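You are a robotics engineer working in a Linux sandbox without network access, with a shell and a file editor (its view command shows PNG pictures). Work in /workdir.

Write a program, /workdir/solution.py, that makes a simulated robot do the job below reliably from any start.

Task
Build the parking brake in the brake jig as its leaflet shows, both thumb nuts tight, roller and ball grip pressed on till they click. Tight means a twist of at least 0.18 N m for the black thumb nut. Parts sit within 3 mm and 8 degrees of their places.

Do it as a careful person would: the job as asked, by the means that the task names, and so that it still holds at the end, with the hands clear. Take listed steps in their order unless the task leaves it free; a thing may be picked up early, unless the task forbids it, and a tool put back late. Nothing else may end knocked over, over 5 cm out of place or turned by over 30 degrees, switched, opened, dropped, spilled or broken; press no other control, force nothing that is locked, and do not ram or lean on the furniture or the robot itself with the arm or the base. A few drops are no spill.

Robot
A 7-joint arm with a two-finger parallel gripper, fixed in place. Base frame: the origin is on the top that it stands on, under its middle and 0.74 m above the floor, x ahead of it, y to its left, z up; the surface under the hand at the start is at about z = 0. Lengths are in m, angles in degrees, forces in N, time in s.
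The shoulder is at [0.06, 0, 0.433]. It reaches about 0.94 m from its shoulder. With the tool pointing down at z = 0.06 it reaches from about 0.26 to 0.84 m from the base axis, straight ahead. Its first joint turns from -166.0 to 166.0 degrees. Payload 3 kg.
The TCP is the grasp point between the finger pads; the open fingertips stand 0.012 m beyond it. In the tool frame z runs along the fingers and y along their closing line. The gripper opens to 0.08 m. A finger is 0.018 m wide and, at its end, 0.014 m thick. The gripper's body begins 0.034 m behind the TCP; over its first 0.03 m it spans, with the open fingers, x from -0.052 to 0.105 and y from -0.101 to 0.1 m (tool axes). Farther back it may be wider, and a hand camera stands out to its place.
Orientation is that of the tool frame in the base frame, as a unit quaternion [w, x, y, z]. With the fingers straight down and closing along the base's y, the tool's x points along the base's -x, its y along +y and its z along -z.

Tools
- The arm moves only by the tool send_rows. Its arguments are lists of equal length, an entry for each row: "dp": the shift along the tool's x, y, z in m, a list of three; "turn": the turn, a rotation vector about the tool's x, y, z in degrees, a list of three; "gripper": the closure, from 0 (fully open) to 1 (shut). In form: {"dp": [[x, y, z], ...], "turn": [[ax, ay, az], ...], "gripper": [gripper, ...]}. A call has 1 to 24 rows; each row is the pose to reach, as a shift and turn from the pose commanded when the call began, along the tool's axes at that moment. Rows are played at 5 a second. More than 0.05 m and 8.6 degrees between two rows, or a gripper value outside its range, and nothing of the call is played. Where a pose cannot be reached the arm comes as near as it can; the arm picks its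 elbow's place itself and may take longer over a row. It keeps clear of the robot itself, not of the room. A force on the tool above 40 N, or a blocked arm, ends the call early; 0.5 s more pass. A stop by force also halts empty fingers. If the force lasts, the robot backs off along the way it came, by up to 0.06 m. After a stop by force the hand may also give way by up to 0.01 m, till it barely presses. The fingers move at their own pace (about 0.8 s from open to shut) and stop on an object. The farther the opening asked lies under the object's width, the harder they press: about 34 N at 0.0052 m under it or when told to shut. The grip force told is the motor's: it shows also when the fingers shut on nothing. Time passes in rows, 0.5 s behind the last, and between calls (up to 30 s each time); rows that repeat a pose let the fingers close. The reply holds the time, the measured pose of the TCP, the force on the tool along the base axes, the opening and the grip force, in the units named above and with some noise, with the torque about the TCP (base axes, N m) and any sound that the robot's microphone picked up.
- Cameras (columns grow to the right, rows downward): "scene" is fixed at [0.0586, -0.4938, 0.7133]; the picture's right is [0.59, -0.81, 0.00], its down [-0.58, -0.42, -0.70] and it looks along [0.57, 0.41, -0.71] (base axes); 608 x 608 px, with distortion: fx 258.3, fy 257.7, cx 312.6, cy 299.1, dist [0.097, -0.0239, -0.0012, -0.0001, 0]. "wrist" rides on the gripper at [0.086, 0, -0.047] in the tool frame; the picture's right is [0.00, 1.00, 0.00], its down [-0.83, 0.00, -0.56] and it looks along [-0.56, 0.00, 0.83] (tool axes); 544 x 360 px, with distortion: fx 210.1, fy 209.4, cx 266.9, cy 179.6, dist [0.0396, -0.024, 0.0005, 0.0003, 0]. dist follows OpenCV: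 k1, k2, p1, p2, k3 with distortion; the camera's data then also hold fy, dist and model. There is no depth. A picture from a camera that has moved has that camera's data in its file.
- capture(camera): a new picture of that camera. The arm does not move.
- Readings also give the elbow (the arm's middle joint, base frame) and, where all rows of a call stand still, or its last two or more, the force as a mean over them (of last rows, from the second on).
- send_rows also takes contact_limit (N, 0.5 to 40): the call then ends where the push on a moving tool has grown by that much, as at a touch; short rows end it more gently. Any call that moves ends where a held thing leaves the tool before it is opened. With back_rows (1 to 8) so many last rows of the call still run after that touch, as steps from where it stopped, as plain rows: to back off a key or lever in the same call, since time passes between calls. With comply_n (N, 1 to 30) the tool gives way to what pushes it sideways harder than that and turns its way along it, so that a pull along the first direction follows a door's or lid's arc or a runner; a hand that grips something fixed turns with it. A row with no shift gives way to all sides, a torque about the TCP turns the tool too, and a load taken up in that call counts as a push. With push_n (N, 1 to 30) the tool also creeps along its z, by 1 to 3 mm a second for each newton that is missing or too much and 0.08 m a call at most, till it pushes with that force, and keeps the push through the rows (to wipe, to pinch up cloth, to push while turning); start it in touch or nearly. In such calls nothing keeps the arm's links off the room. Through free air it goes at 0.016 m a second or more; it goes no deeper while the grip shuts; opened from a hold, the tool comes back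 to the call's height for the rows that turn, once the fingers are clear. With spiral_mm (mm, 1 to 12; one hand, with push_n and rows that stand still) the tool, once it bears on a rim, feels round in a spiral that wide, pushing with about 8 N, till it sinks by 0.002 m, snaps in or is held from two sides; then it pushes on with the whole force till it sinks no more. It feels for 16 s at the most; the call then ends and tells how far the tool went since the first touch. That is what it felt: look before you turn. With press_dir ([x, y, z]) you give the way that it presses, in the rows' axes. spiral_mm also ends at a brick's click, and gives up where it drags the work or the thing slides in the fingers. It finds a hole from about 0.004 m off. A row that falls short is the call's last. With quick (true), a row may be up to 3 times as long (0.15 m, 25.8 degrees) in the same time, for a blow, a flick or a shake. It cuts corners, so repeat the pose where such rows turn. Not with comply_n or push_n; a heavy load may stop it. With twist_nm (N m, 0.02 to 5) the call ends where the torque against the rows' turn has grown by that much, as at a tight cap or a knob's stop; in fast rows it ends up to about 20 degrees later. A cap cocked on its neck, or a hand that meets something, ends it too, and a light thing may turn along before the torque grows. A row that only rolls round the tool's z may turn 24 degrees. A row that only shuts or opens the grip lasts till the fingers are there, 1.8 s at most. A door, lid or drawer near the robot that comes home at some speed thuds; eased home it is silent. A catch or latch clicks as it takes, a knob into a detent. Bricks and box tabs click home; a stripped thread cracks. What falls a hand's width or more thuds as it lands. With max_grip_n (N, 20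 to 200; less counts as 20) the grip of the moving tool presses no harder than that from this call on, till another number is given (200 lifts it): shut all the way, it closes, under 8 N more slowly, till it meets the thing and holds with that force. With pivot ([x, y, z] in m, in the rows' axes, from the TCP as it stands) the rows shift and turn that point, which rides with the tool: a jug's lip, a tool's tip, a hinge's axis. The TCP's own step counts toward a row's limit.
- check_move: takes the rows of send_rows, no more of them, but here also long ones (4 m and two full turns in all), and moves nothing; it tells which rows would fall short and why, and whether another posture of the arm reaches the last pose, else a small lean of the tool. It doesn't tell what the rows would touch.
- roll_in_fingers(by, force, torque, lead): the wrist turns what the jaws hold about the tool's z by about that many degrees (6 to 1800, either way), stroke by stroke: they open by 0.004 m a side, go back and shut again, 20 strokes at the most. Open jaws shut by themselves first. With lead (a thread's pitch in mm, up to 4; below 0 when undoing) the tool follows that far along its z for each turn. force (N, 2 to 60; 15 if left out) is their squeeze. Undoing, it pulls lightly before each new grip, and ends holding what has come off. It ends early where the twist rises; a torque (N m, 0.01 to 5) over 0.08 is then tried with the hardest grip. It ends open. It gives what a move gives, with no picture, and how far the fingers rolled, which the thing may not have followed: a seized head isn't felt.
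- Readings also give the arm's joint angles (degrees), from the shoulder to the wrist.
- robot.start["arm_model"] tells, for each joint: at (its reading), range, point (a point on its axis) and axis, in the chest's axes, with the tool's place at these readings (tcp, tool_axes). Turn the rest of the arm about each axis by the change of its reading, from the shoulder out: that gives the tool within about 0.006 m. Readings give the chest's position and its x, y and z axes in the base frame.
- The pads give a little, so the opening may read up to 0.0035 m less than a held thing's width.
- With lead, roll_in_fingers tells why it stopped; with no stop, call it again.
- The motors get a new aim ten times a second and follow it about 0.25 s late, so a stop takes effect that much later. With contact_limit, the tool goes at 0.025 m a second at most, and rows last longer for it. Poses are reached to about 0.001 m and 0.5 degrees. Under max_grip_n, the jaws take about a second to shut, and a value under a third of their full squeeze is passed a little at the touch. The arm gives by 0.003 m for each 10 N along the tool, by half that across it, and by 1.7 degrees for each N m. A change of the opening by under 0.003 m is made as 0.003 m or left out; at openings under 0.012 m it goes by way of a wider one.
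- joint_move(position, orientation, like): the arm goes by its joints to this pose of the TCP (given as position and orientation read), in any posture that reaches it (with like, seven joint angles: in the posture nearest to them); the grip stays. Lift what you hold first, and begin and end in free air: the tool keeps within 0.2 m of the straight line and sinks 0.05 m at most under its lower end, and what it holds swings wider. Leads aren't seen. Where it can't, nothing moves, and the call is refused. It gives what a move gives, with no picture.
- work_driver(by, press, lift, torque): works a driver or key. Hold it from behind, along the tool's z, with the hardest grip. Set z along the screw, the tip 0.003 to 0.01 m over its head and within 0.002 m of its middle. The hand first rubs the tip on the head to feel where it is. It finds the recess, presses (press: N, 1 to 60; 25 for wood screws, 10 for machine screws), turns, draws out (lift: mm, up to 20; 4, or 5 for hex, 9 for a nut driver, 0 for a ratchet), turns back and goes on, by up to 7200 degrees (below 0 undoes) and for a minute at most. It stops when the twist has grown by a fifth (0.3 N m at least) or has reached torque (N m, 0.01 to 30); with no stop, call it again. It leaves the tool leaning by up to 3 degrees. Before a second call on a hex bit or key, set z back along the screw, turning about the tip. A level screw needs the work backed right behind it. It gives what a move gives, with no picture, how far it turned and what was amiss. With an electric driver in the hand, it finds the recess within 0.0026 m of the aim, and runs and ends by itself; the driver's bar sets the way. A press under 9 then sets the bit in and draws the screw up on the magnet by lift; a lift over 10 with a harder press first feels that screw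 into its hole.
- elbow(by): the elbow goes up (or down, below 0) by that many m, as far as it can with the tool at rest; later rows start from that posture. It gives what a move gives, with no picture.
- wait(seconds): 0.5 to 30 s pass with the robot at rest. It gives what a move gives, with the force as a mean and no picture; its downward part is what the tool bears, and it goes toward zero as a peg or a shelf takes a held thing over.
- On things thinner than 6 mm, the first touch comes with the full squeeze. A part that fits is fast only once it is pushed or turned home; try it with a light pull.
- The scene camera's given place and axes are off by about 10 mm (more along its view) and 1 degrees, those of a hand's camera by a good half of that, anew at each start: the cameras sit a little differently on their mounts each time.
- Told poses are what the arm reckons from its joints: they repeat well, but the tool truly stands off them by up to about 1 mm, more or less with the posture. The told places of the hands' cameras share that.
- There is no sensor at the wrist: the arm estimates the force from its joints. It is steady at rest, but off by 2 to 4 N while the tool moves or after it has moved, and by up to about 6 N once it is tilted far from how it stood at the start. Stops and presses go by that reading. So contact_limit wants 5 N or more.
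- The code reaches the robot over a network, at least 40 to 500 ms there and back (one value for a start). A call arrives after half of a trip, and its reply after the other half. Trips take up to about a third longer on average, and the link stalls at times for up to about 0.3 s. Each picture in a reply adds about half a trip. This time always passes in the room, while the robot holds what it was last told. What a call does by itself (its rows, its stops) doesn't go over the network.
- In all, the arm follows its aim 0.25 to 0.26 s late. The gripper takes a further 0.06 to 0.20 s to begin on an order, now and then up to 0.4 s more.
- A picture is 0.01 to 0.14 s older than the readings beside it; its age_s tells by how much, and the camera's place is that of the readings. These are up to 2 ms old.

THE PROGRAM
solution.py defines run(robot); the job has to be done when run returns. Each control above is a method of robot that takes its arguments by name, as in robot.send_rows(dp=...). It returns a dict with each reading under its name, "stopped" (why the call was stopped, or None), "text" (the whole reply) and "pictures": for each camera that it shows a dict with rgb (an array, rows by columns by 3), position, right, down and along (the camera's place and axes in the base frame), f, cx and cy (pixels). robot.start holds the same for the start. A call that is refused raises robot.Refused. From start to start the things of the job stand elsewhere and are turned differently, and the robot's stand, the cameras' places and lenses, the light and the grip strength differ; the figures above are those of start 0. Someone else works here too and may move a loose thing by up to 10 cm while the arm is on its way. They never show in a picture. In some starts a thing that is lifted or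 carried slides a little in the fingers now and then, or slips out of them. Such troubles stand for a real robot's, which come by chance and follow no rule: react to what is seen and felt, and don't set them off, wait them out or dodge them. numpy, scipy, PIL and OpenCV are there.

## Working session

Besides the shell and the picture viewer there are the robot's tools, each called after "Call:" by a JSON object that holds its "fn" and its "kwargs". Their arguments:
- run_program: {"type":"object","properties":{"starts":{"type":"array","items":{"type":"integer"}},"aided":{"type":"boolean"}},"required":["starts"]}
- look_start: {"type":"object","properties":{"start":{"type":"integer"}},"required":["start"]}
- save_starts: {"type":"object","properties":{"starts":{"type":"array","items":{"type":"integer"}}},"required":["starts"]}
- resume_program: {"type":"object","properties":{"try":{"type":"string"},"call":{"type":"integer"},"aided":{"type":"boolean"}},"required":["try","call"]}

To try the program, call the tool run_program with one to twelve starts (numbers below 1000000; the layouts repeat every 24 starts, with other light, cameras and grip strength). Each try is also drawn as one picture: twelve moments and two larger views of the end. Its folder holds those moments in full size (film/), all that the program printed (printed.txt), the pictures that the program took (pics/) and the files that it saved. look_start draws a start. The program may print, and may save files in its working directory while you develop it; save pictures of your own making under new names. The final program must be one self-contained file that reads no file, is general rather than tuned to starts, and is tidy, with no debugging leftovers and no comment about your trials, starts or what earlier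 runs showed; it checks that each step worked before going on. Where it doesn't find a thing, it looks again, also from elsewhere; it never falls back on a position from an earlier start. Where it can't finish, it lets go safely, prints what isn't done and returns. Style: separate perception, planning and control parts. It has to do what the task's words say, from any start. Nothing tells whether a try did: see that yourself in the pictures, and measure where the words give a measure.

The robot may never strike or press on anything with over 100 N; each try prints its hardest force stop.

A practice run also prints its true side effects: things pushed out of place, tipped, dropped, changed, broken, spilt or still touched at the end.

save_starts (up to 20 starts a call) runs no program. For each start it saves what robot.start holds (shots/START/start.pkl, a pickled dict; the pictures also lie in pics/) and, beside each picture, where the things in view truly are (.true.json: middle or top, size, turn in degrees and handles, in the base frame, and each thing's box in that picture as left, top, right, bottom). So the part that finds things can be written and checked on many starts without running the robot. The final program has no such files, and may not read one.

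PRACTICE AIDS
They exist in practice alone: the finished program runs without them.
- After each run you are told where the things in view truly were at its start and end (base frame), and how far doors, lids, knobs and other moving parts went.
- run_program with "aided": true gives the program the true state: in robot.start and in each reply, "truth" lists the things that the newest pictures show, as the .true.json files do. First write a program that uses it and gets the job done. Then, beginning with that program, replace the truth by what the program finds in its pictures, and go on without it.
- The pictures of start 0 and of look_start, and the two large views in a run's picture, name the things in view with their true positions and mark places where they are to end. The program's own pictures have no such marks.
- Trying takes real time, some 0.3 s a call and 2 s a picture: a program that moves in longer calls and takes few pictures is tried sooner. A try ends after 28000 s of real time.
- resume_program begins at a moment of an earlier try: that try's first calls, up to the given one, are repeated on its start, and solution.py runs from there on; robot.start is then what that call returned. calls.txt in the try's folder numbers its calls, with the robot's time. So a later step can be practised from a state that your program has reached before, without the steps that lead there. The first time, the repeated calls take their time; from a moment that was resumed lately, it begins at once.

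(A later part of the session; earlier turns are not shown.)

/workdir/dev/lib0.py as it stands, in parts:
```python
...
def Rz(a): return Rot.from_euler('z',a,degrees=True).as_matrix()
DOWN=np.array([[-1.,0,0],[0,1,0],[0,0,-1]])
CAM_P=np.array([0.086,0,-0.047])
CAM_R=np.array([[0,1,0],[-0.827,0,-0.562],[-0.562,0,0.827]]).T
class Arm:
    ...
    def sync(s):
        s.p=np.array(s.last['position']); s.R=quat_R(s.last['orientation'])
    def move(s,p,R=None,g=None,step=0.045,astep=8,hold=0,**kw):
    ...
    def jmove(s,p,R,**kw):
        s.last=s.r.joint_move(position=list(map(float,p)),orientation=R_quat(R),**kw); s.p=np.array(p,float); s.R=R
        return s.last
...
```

View /workdir/dev/v/leaf1.jpg

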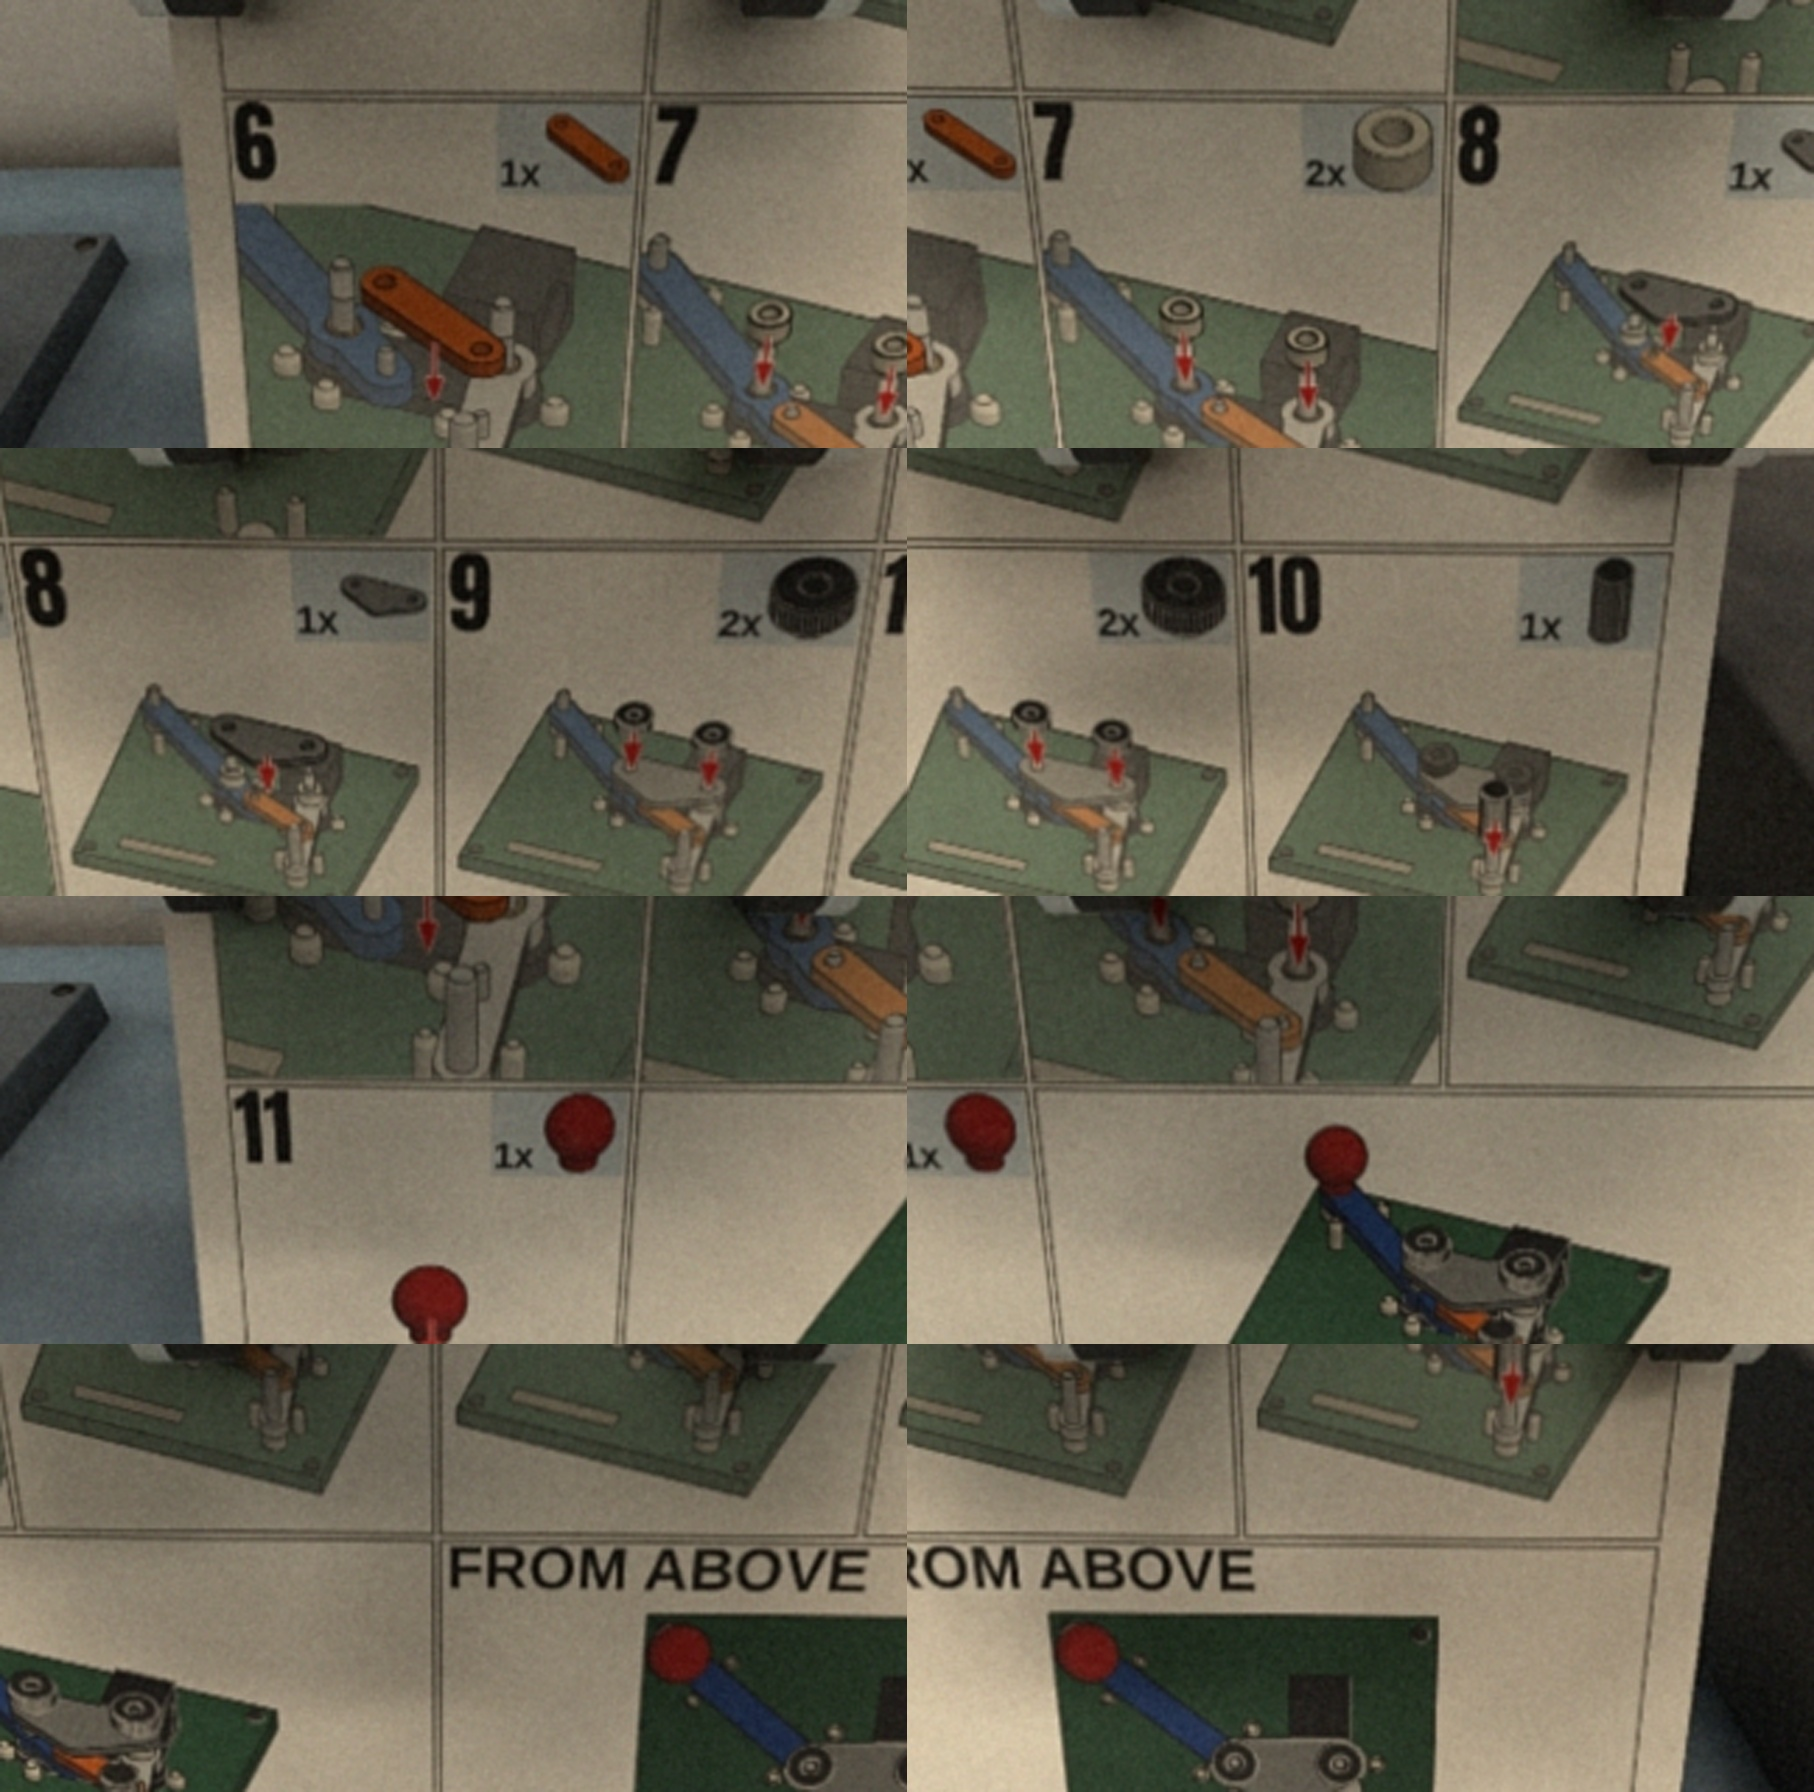

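```bash
cd /workdir; python3 - <<'E'
import cv2,glob,numpy as np
fs=sorted(glob.glob('runs/005_start1/pics/*_wrist.png'))[1:]
ims=[cv2.imread(f)[::-1,::-1] for f in fs]
def cr(i,y0,y1,x0,x1): return cv2.resize(np.clip(ims[i][y0:y1,x0:x1].astype(float)*1.5,0,255).astype(np.uint8),None,fx=4,fy=4,interpolation=cv2.INTER_CUBIC)
cv2.imwrite(f'dev/v/leaf2.jpg',np.hstack([cr(9,170,350,200,410),cr(11,170,350,130,330)]))
E
```

```text
(no output)
```

View /workdir/dev/v/leaf2.jpg

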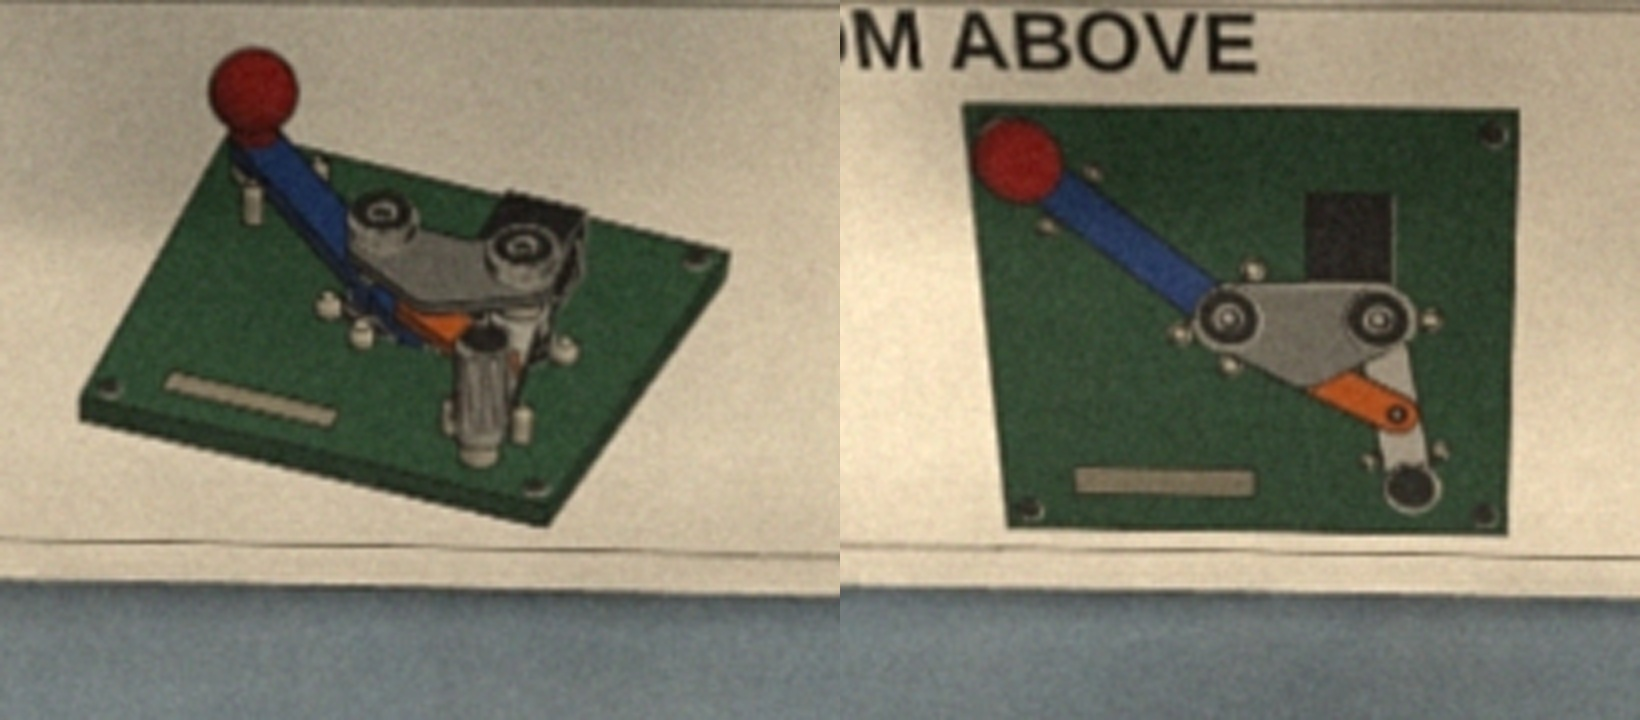

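```bash
cd /workdir
cat > dev/e1.py <<'E'
def look(A,target,dist,tilt,yaw,name):
    # tool yaw about z from DOWN; tilt = camera's lean from the vertical
    R=Rz(yaw)@DOWN@Rot.from_euler('y',34.2-tilt,degrees=True).as_matrix()
    a=R@CAM_R[:,2]
    p=np.array(target)-a*dist-R@CAM_P
    if np.linalg.norm(p[:2]-A.p[:2])>0.06 and A.p[2]<0.12: A.move([A.p[0],A.p[1],0.13])
    r=A.move(p,R,hold=2); c=A.r.capture(camera='wrist')
    LOG.append(dict(name=name,pic=c['pictures']['wrist'],pos=r['position'],quat=r['orientation'],q=r['joint angles']))
    if np.linalg.norm(np.array(r['position'])-p)>0.003: print(name,'short',np.round(p,3),r['position']); A.sync()
LOG=[]
def run(robot):
    A=Arm(robot)
    T={}
    for t in robot.start['truth']: T.setdefault(t['name'],[]).append(np.array(t['centre']))
    J=np.array([0.405,0.29,0.014])
    A.move([0.38,0.29,0.25])
    look(A,J,0.33,0,0,'top')
    for d,t,y in ((0.19,0,0),(0.19,0,80),(0.19,0,-60),(0.22,34,-60),(0.22,34,0),(0.22,34,60),(0.22,34,120),(0.22,-15,120),(0.22,-15,30),(0.24,50,30)):
        look(A,J,d,t,y,'jig')
    for n in ('studded brake mount','silver shoe arm','long blue brake lever','flanged bronze bush','black thumb nut','red ball grip','fluted shoe roller','white nylon collar','orange toggle link','grey brake cover'):
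        c=T[n][-1]; y0=np.degrees(np.arctan2(c[1],c[0]-0.06))
        if n=='studded brake mount': y0+=30
        for d,t,y in ((0.135,0,0),(0.14,34,-55),(0.14,34,0),(0.14,34,70)):
            look(A,c,d+(0.01 if 'lever' in n or 'mount' in n else 0),t,y0+y,n)
    A.move([0.38,0.29,0.25],DOWN)
    pickle.dump(LOG,open('log.pkl','wb'))
E
sed -i "s/T.setdefault/T.setdefault/" dev/e1.py; cat dev/lib0.py dev/e1.py > solution.py; python3 - <<'E'
import sys; sys.path.insert(0,'/workdir/dev')
from lib0 import *
R=DOWN@Rot.from_euler('y',34.2,degrees=True).as_matrix(); print(R@CAM_R[:,2], R@CAM_P)
E
```

```text
[-2.36707414e-05  0.00000000e+00 -9.99886493e-01] [-0.04471101  0.          0.08721196]
```

View /workdir/shots/6/pics/000_wrist.png

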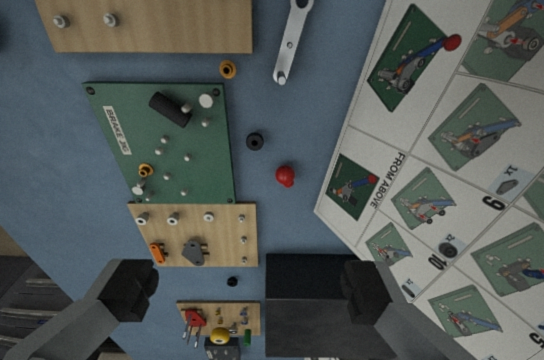

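Call:
{"fn": "run_program", "kwargs": {"starts": [6], "aided": true}}

```text
start 6: the program ran to its end; ended at 166 s after 116 calls; force stops 1, the hardest at 40 N; side effects: none; picture: runs/006_start6/film.png
truly, at the start (base frame, m): studded brake mount middle [0.242, 0.087, 0.025], turned -35.0 degrees; flanged bronze bush middle [0.307, 0.378, 0.007], turned 66.0 degrees; white nylon collar middle [0.546, 0.205, 0.024], turned 0.0 degrees; flanged bronze bush middle [0.445, 0.241, 0.021], turned -39.0 degrees; white nylon collar middle [0.546, 0.26, 0.024], turned 0.0 degrees; long blue brake lever middle [0.112, 0.36, 0.026], turned 76.0 degrees; silver shoe arm middle [0.276, 0.453, 0.023], turned -16.0 degrees; orange toggle link middle [0.646, 0.203, 0.022], turned 0.0 degrees; grey brake cover middle [0.646, 0.273, 0.021], turned 0.0 degrees; black thumb nut middle [0.772, 0.344, 0.008], turned 29.0 degrees; black thumb nut middle [0.399, 0.409, 0.008], turned 38.0 degrees; red ball grip middle [0.456, 0.457, 0.015], turned -69.0 degrees; fluted shoe roller middle [0.351, 0.306, 0.025], turned -129.0 degrees; brake leaflet middle [0.344, 0.634, 0.133], turned -7.0 degrees; first brake kitting board middle [0.195, 0.295, 0.012], turned 0.0 degrees; second brake kitting board middle [0.616, 0.293, 0.012], turned 0.0 degrees
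truly, at the end (base frame, m): studded brake mount middle [0.242, 0.087, 0.025], turned -35.0 degrees; flanged bronze bush middle [0.307, 0.378, 0.007], turned 66.0 degrees; white nylon collar middle [0.546, 0.205, 0.024], turned 0.0 degrees; flanged bronze bush middle [0.445, 0.241, 0.021], turned -39.0 degrees; white nylon collar middle [0.546, 0.26, 0.024], turned 0.0 degrees; long blue brake lever middle [0.112, 0.36, 0.026], turned 76.0 degrees; silver shoe arm middle [0.276, 0.453, 0.023], turned -16.0 degrees; orange toggle link middle [0.646, 0.203, 0.022], turned 0.0 degrees; grey brake cover middle [0.646, 0.273, 0.021], turned 0.0 degrees; black thumb nut middle [0.772, 0.344, 0.008], turned 29.0 degrees; black thumb nut middle [0.399, 0.409, 0.008], turned 38.0 degrees; red ball grip middle [0.456, 0.457, 0.015], turned -69.0 degrees; fluted shoe roller middle [0.351, 0.306, 0.025], turned -129.0 degrees; first brake kitting board middle [0.195, 0.295, 0.012], turned 0.0 degrees; second brake kitting board middle [0.616, 0.293, 0.012], turned 0.0 degrees; brake leaflet middle [0.347, 0.641, 0.133], turned -5.0 degrees
studded brake mount short [0.241 0.089 0.102] [0.2442, 0.0866, 0.1026]
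STOP time: 60.5
position: [0.1794, 0.4261, 0.1011]
orientation: [0.138, 0.769, -0.612, 0.124]
force: [-0.7, 0.9, 2.7]
moment: [0.01, -0.04, -0.09]
finger_gap: 0.08
gripper_force: 0.1
joint angles: [90.7, 31.5, -13.3, 131.0, 2.2, 38.9, -27.0]
elbow: [0.076, 0.2339, 0.6609]
joints allow a turn about the tool's z of: [180.0, -220.0]
chest position: [0.0001, -0.0001, 0.4331]
chest axes: [[1.0, 0.0, 0.0], [0.0, 1.0, 0.0], [0.0, 0.0, 1.0]]
stops so far: 1, the hardest at 40 N
stopped in row 7: the force on the tool passed its limit at 40 N (the readings are from after the stop); the commanded pose is now the measured one
long blue brake lever short [0.118 0.404 0.084] [0.1794, 0.4261, 0.1011]
orange toggle link short [0.688 0.218 0.07 ] [0.686, 0.2156, 0.0704]
grey brake cover short [0.687 0.292 0.069] [0.6819, 0.2813, 0.0784]
```

```bash
cd /workdir; ls runs/006_start6 | head; cat > dev/util.py <<'E'
import cv2,numpy as np,pickle
def sheet(ims,cols,path,scale=1.0):
    ims=[cv2.resize(i,None,fx=scale,fy=scale,interpolation=cv2.INTER_CUBIC) if scale!=1 else i for i in ims]
    h=max(i.shape[0] for i in ims); w=max(i.shape[1] for i in ims)
    rows=(len(ims)+cols-1)//cols; S=np.zeros((rows*h,cols*w,3),np.uint8)
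    for k,i in enumerate(ims): S[k//cols*h:k//cols*h+i.shape[0],k%cols*w:k%cols*w+i.shape[1]]=i
    cv2.imwrite(path,S[...,::-1],[cv2.IMWRITE_JPEG_QUALITY,92])
def bright(i,g=1.5): return np.clip(i.astype(float)*g,0,255).astype(np.uint8)
E
python3 - <<'E'
import sys; sys.path.insert(0,'dev')
from util import *
L=pickle.load(open('runs/006_start6/log.pkl','rb'))
sheet([bright(L[i]['pic']['rgb'][40:320,110:430]) for i in (1,5,6,10)],2,'dev/v/a.jpg',2.6)
E
```

```text
calls.txt
film
film.png
log.pkl
pics
printed.txt
solution.py
```

View /workdir/dev/v/a.jpg

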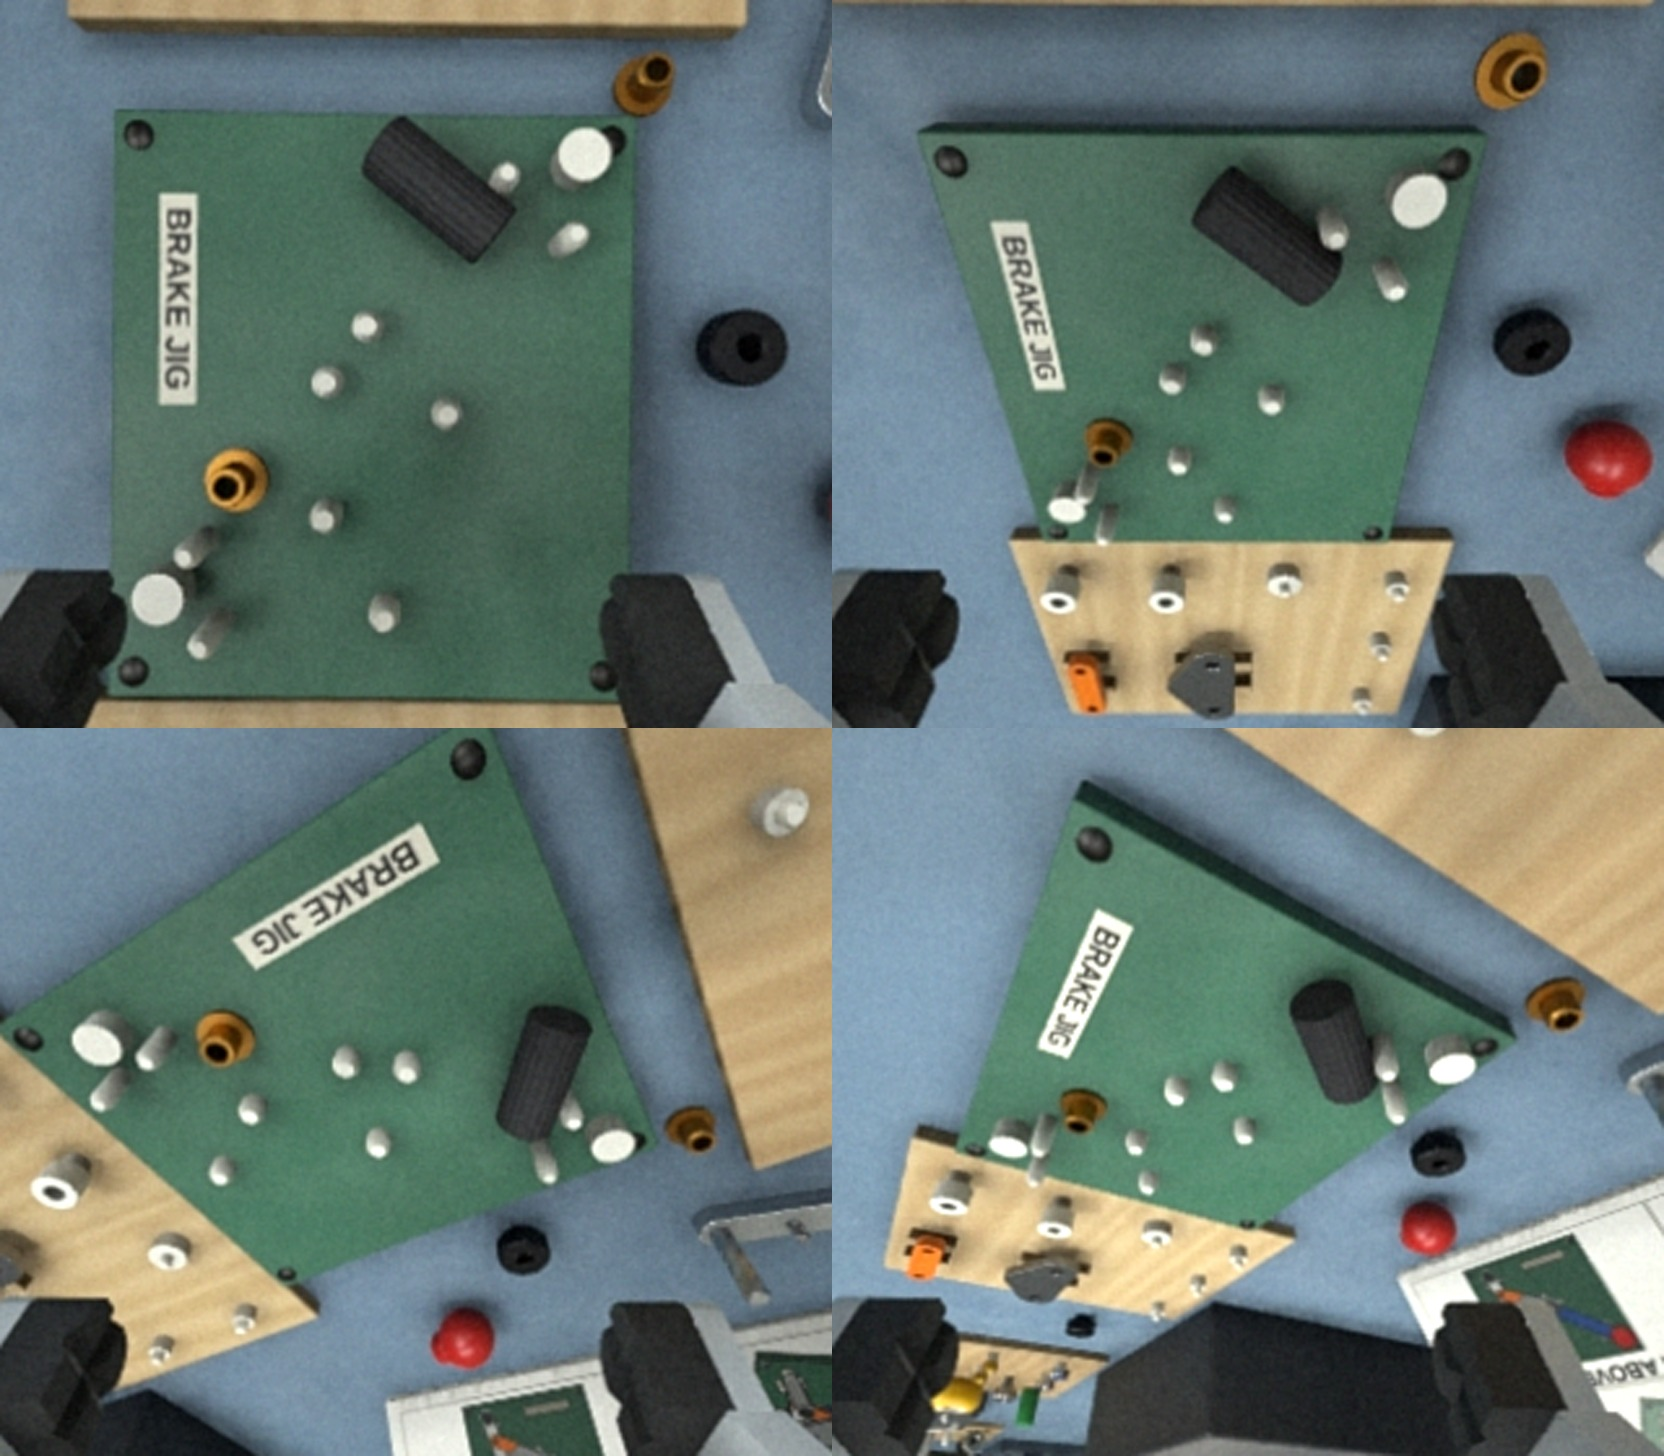

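```bash
cd /workdir; python3 - <<'E'
import sys; sys.path.insert(0,'dev')
from util import *
L=pickle.load(open('runs/006_start6/log.pkl','rb'))
print([(i,l['name'][:8]) for i,l in enumerate(L)][11::4])
sheet([bright(L[i]['pic']['rgb'][90:270,170:370],1.7) for i in list(range(11,19))],4,'dev/v/a.jpg',2.3)
sheet([bright(L[i]['pic']['rgb'][135:225,220:320],1.7) for i in list(range(23,43))],4,'dev/v/b.jpg',3.3)
E
```

```text
[(11, 'studded '), (15, 'silver s'), (19, 'long blu'), (23, 'flanged '), (27, 'black th'), (31, 'red ball'), (35, 'fluted s'), (39, 'white ny'), (43, 'orange t'), (47, 'grey bra')]
```

View /workdir/dev/v/a.jpg

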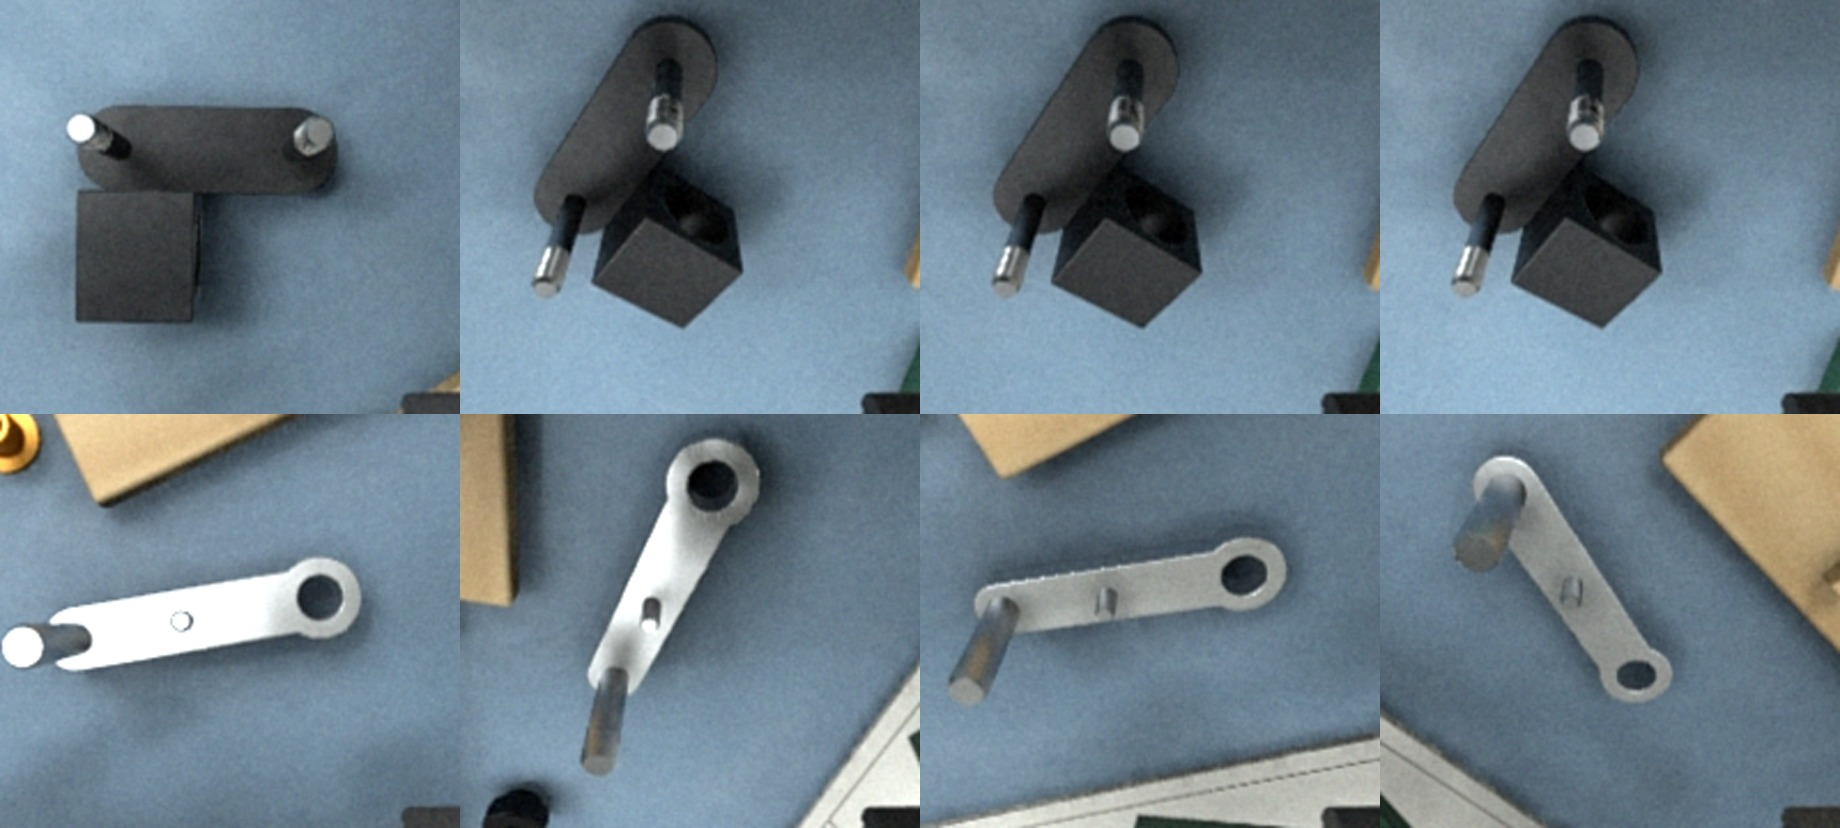

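View /workdir/dev/v/b.jpg

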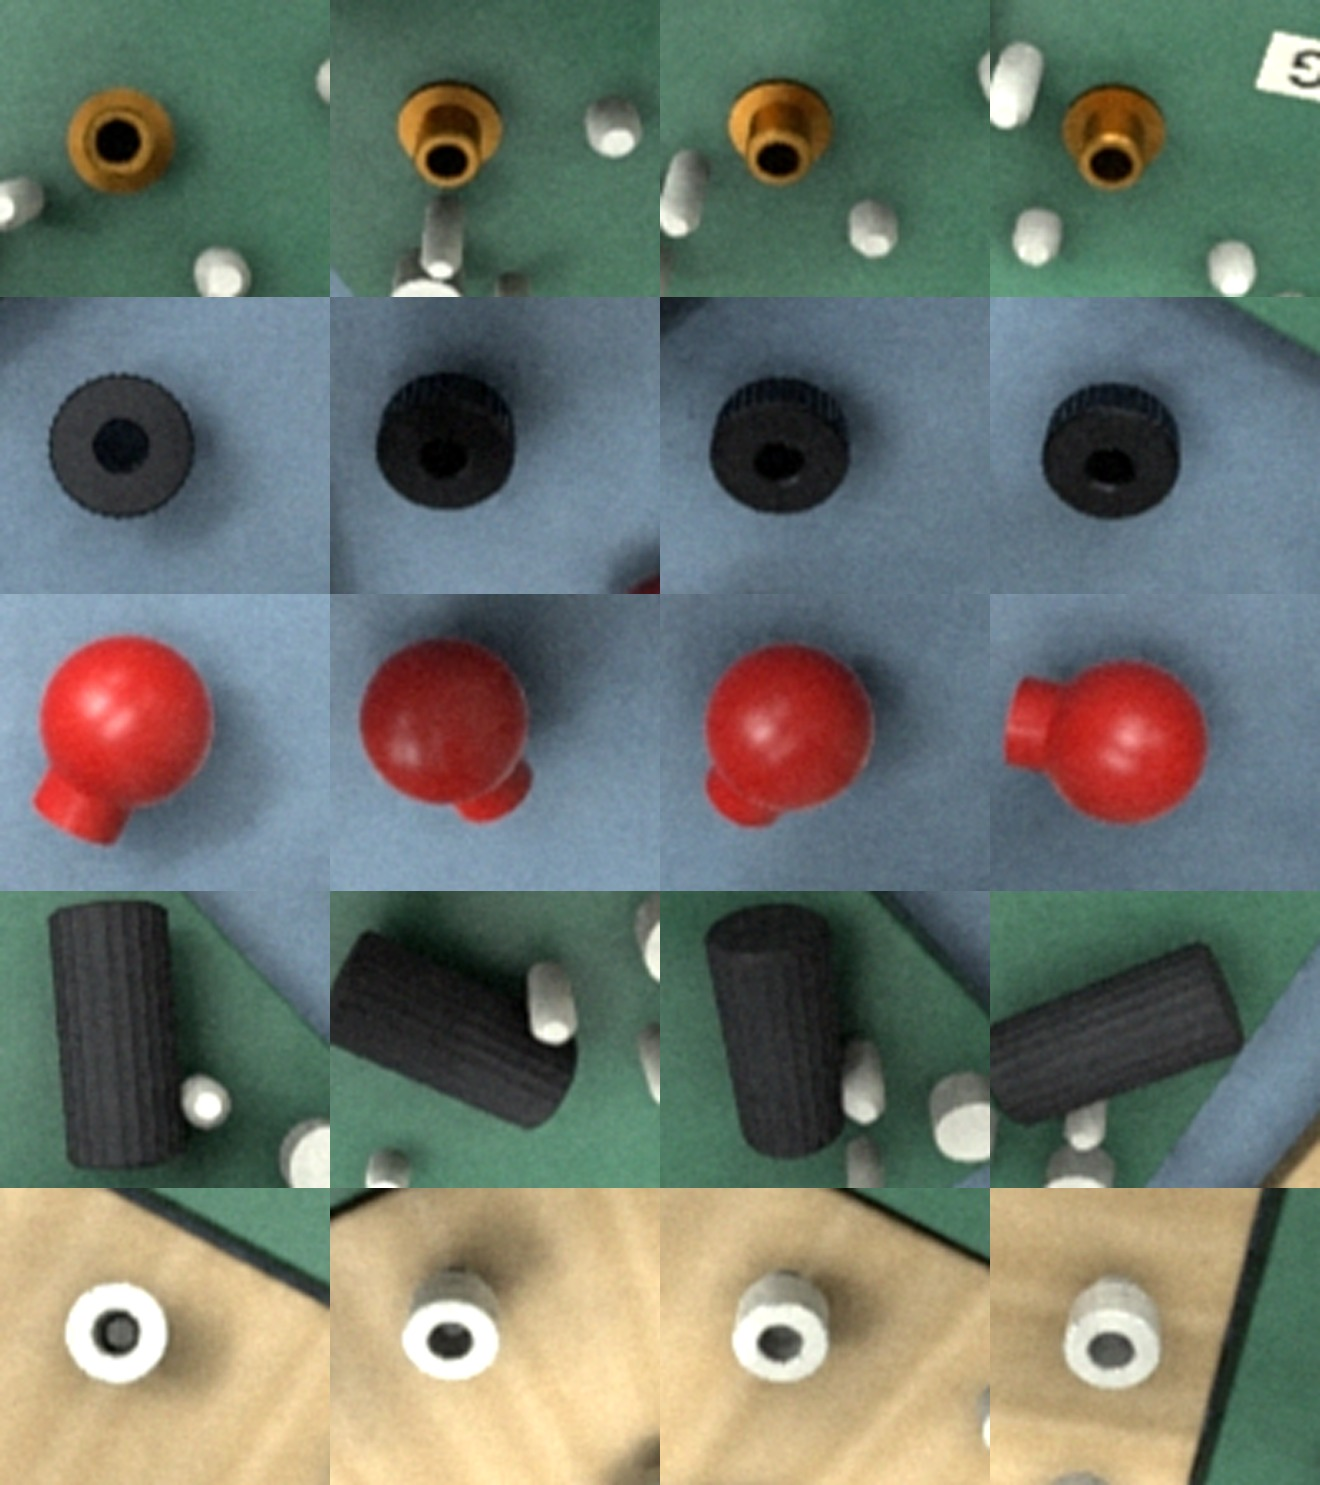

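```bash
cd /workdir; python3 - <<'E'
import sys; sys.path.insert(0,'dev')
from util import *
L=pickle.load(open('runs/006_start6/log.pkl','rb'))
for i in list(range(10,24))+list(range(43,51)): print(i,L[i]['name'][:6],L[i]['pos'],L[i]['quat'],L[i]['q'])
sheet([bright(L[i]['pic']['rgb'][90:270,150:390],1.7) for i in list(range(19,23))+list(range(43,51))],4,'dev/v/a.jpg',1.9)
E
sed -n 24,36p runs/006_start6/calls.txt | tr '\n' ';'
```

```text
10 jig [0.3284, 0.2451, 0.1468] [0.132, -0.258, 0.957, 0.034] [47.6, 17.0, 1.5, 166.9, 16.9, -19.4, 2.1]
11 studde [0.2677, 0.1232, 0.0833] [-0.26, -0.445, 0.846, -0.138] [62.2, 25.8, -20.6, 157.4, 1.0, 31.6, -15.6]
12 studde [0.2442, 0.0866, 0.1027] [-0.003, -0.006, 1.0, 0.001] [65.7, 21.8, -17.5, 164.2, 126.0, 8.3, -77.6]
13 studde [0.2442, 0.0866, 0.1026] [-0.003, -0.011, 1.0, 0.001] [65.9, 21.8, -17.7, 164.2, 125.9, 8.4, -77.9]
14 studde [0.2442, 0.0866, 0.1026] [-0.003, -0.011, 1.0, 0.001] [65.9, 21.8, -17.7, 164.2, 125.9, 8.4, -77.9]
15 silver [0.2962, 0.4932, 0.0696] [-0.249, -0.508, 0.809, -0.159] [79.4, 55.0, -17.2, 91.4, 15.0, 71.0, -8.9]
16 silver [0.2847, 0.4546, 0.0905] [-0.001, -0.08, 0.997, -0.001] [91.3, 37.5, -22.0, 129.1, 41.2, 20.3, 25.0]
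17 silver [0.2803, 0.4599, 0.0906] [0.0, -0.531, 0.847, -0.004] [81.4, 35.5, -13.1, 130.1, 25.5, 16.9, -18.1]
18 silver [0.2714, 0.4585, 0.0904] [0.002, 0.922, -0.387, 0.006] [67.7, 33.7, -1.9, 132.2, 1.9, 14.4, -70.1]
19 long b [0.1794, 0.4261, 0.1011] [0.138, 0.769, -0.612, 0.124] [90.7, 31.5, -13.3, 131.0, 2.2, 38.9, -27.0]
20 long b [0.1136, 0.3608, 0.1027] [-0.003, -0.232, 0.973, 0.001] [94.1, 23.1, -3.3, 155.1, 42.2, 2.4, 22.2]
21 long b [0.1125, 0.3616, 0.1025] [-0.001, -0.655, 0.756, -0.002] [86.2, 22.5, -0.4, 157.3, 16.9, 0.4, -12.9]
22 long b [0.1108, 0.361, 0.1026] [0.001, 0.97, -0.244, 0.003] [79.2, 22.4, -0.9, 157.5, -17.0, 0.2, -56.5]
23 flange [0.4831, 0.2642, 0.0688] [-0.28, -0.264, 0.919, -0.081] [51.8, 49.7, -20.5, 104.4, 17.9, 64.3, -11.8]
43 orange [0.686, 0.2156, 0.0704] [-0.288, -0.157, 0.943, -0.048] [19.9, 88.8, -3.9, 23.0, 3.9, 102.2, -0.6]
44 orange [0.6544, 0.1994, 0.0916] [-0.001, 0.307, 0.952, 0.0] [29.0, 46.1, -10.1, 105.7, 15.2, 29.6, 44.5]
45 orange [0.6554, 0.2068, 0.0908] [-0.001, -0.168, 0.986, -0.001] [19.1, 45.9, 0.0, 105.1, -0.2, 29.2, 0.0]
46 orange [0.6482, 0.2114, 0.0908] [-0.002, -0.702, 0.712, -0.001] [6.4, 46.5, 13.0, 105.7, -19.4, 30.2, -56.8]
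47 grey b [0.6819, 0.2813, 0.0784] [-0.248, -0.292, 0.922, -0.053] [24.3, 86.6, 2.7, 25.5, -5.0, 97.3, -9.3]
48 grey b [0.6531, 0.2677, 0.0898] [-0.001, 0.257, 0.966, -0.001] [32.3, 49.0, -8.1, 99.5, 11.4, 32.6, 47.1]
49 grey b [0.6528, 0.2755, 0.0895] [0.0, -0.218, 0.976, -0.002] [22.9, 49.0, 2.1, 99.0, -3.4, 32.3, 1.9]
50 grey b [0.6456, 0.2794, 0.0894] [0.004, 0.738, -0.675, 0.004] [11.2, 49.9, 14.8, 99.4, -21.7, 33.7, -55.9]
24 35.9 s send_rows;25 36.0 s capture;26 38.6 s send_rows;27 38.8 s capture;28 42.2 s send_rows;29 42.4 s capture;30 43.3 s send_rows;31 43.5 s capture;32 44.4 s send_rows;33 44.6 s capture;34 45.5 s send_rows;35 48.8 s send_rows;36 49.0 s capture;
```

View /workdir/dev/v/a.jpg

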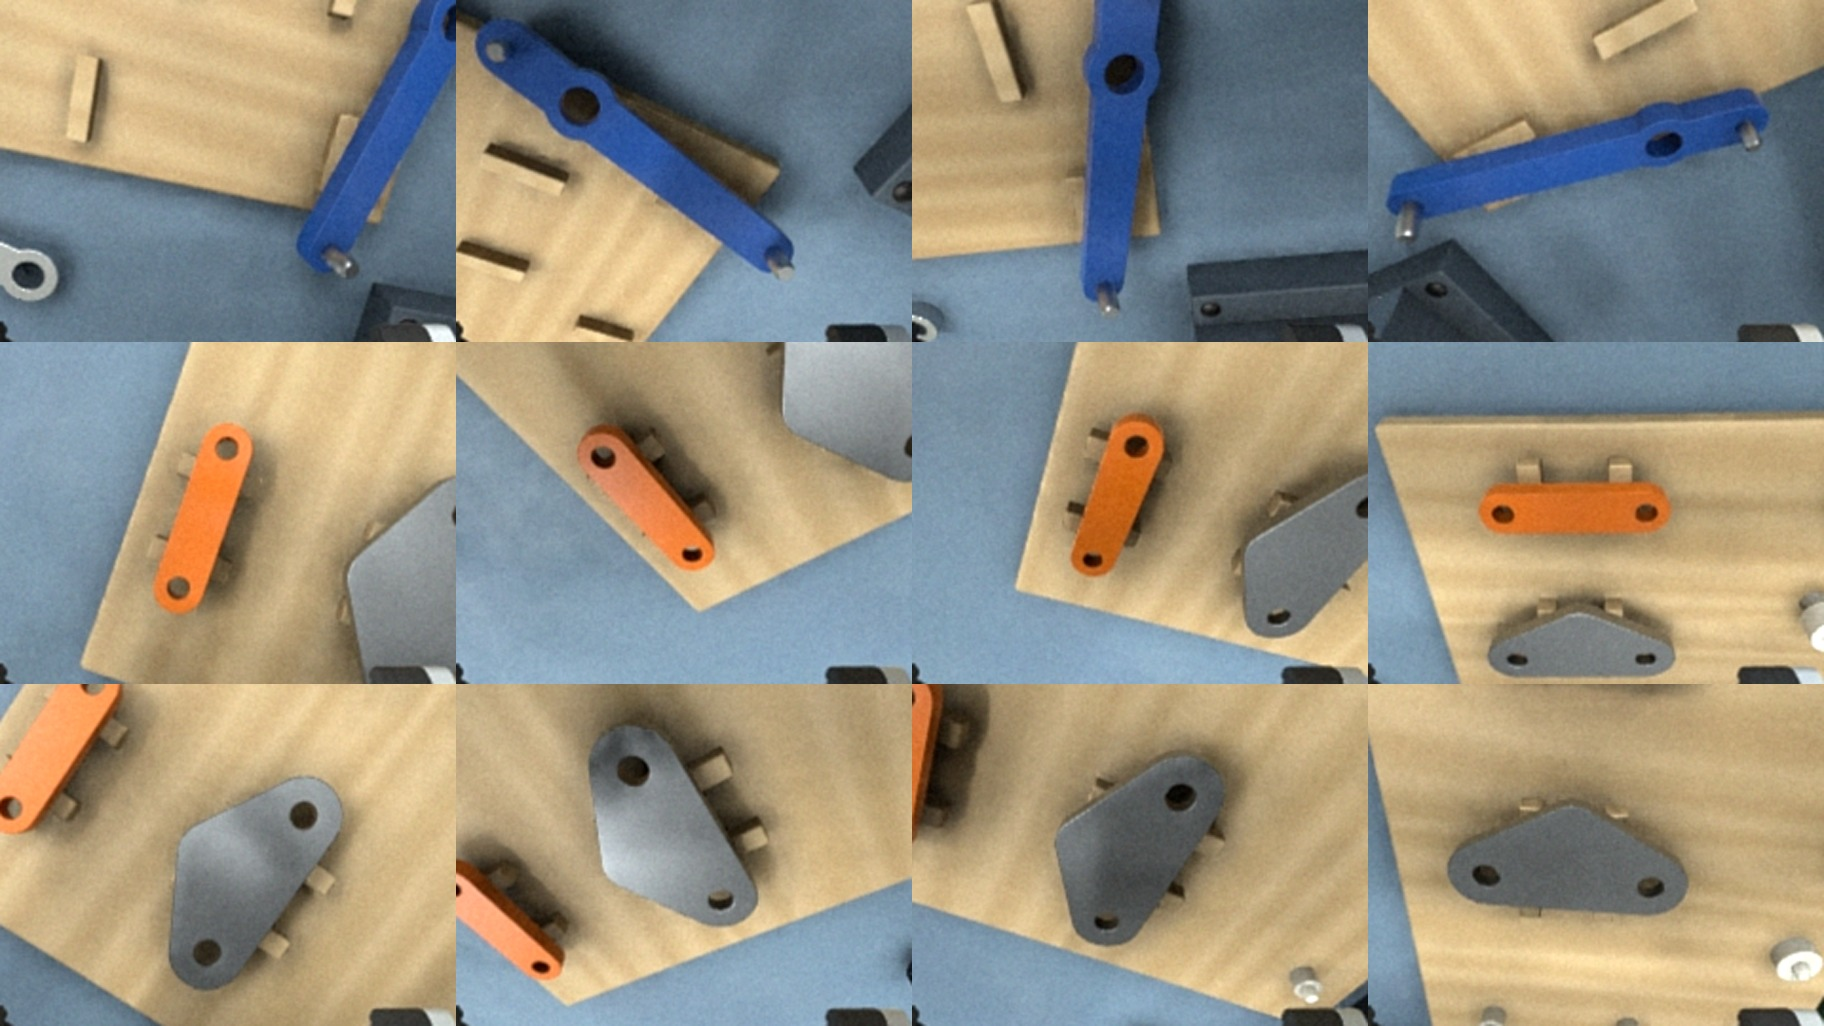

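```bash
cd /workdir; cat > dev/e1.py <<'E'
LOG=[]
def run(robot):
    A=Arm(robot)
    S=robot.start['pictures']['scene']; print(S['position'],S['along'])
    a=np.array(S['along']); h=np.array([a[0],a[1],0]); h/=np.linalg.norm(h)
    base=np.degrees(np.arctan2(h[1],h[0]))
    def shot(n,cam='scene'):
        r=A.move(A.p,hold=1); c=robot.capture(camera=cam)
        LOG.append(dict(name=n,pic=c['pictures'][cam],pos=r['position'],quat=r['orientation'],q=r['joint angles'],gap=r['finger_gap']))
    p=S['position']+h*0.24+np.array([0,0,-0.10])
    for y in (0,90,180,-90):
        try:
            r=A.jmove(p,Rz(base+y)@DOWN); print(r['time'],r['position'],r['joint angles'])
        except robot.Refused as e: print('REF',e); continue
        shot('hand%d'%y)
    print(r['text'])
    p=S['position']+h*0.14+np.array([0,0,-0.06])
    A.move(p); shot('near')
    A.move(p,Rz(base-45)@DOWN); shot('near')
    A.move(p,Rz(base)@DOWN); shot('near')
    r=A.jmove([0.45,0.15,0.16],DOWN,like=[18,20,0,130,0,30,18]); print(r['time'],r['position'],r['joint angles'])
    for g in (0,0.5,0.75,0.9,1.0):
        r=A.move(A.p,g=g,hold=4); print(g,r['finger_gap'],r['gripper_force']); shot('g','wrist')
    r=robot.check_move(dp=[[0.1,0.0,0.0],[0.2,0.0,0.05],[0.25,0,0.1],[0.3,0,0.1]],turn=[[0,0,0]]*4,gripper=[1]*4); print(r)
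    r=robot.check_move(dp=[[0.1,0.0,0.0]],turn=[[0,0,0]],gripper=[1]); print(r)
    r=robot.check_move(dp=[[-0.5,0.0,0.0]],turn=[[0,0,0]],gripper=[1]); print(r)
    pickle.dump(LOG,open('log.pkl','wb'))
E
cat dev/lib0.py dev/e1.py > solution.py
```

```text
(no output)
```

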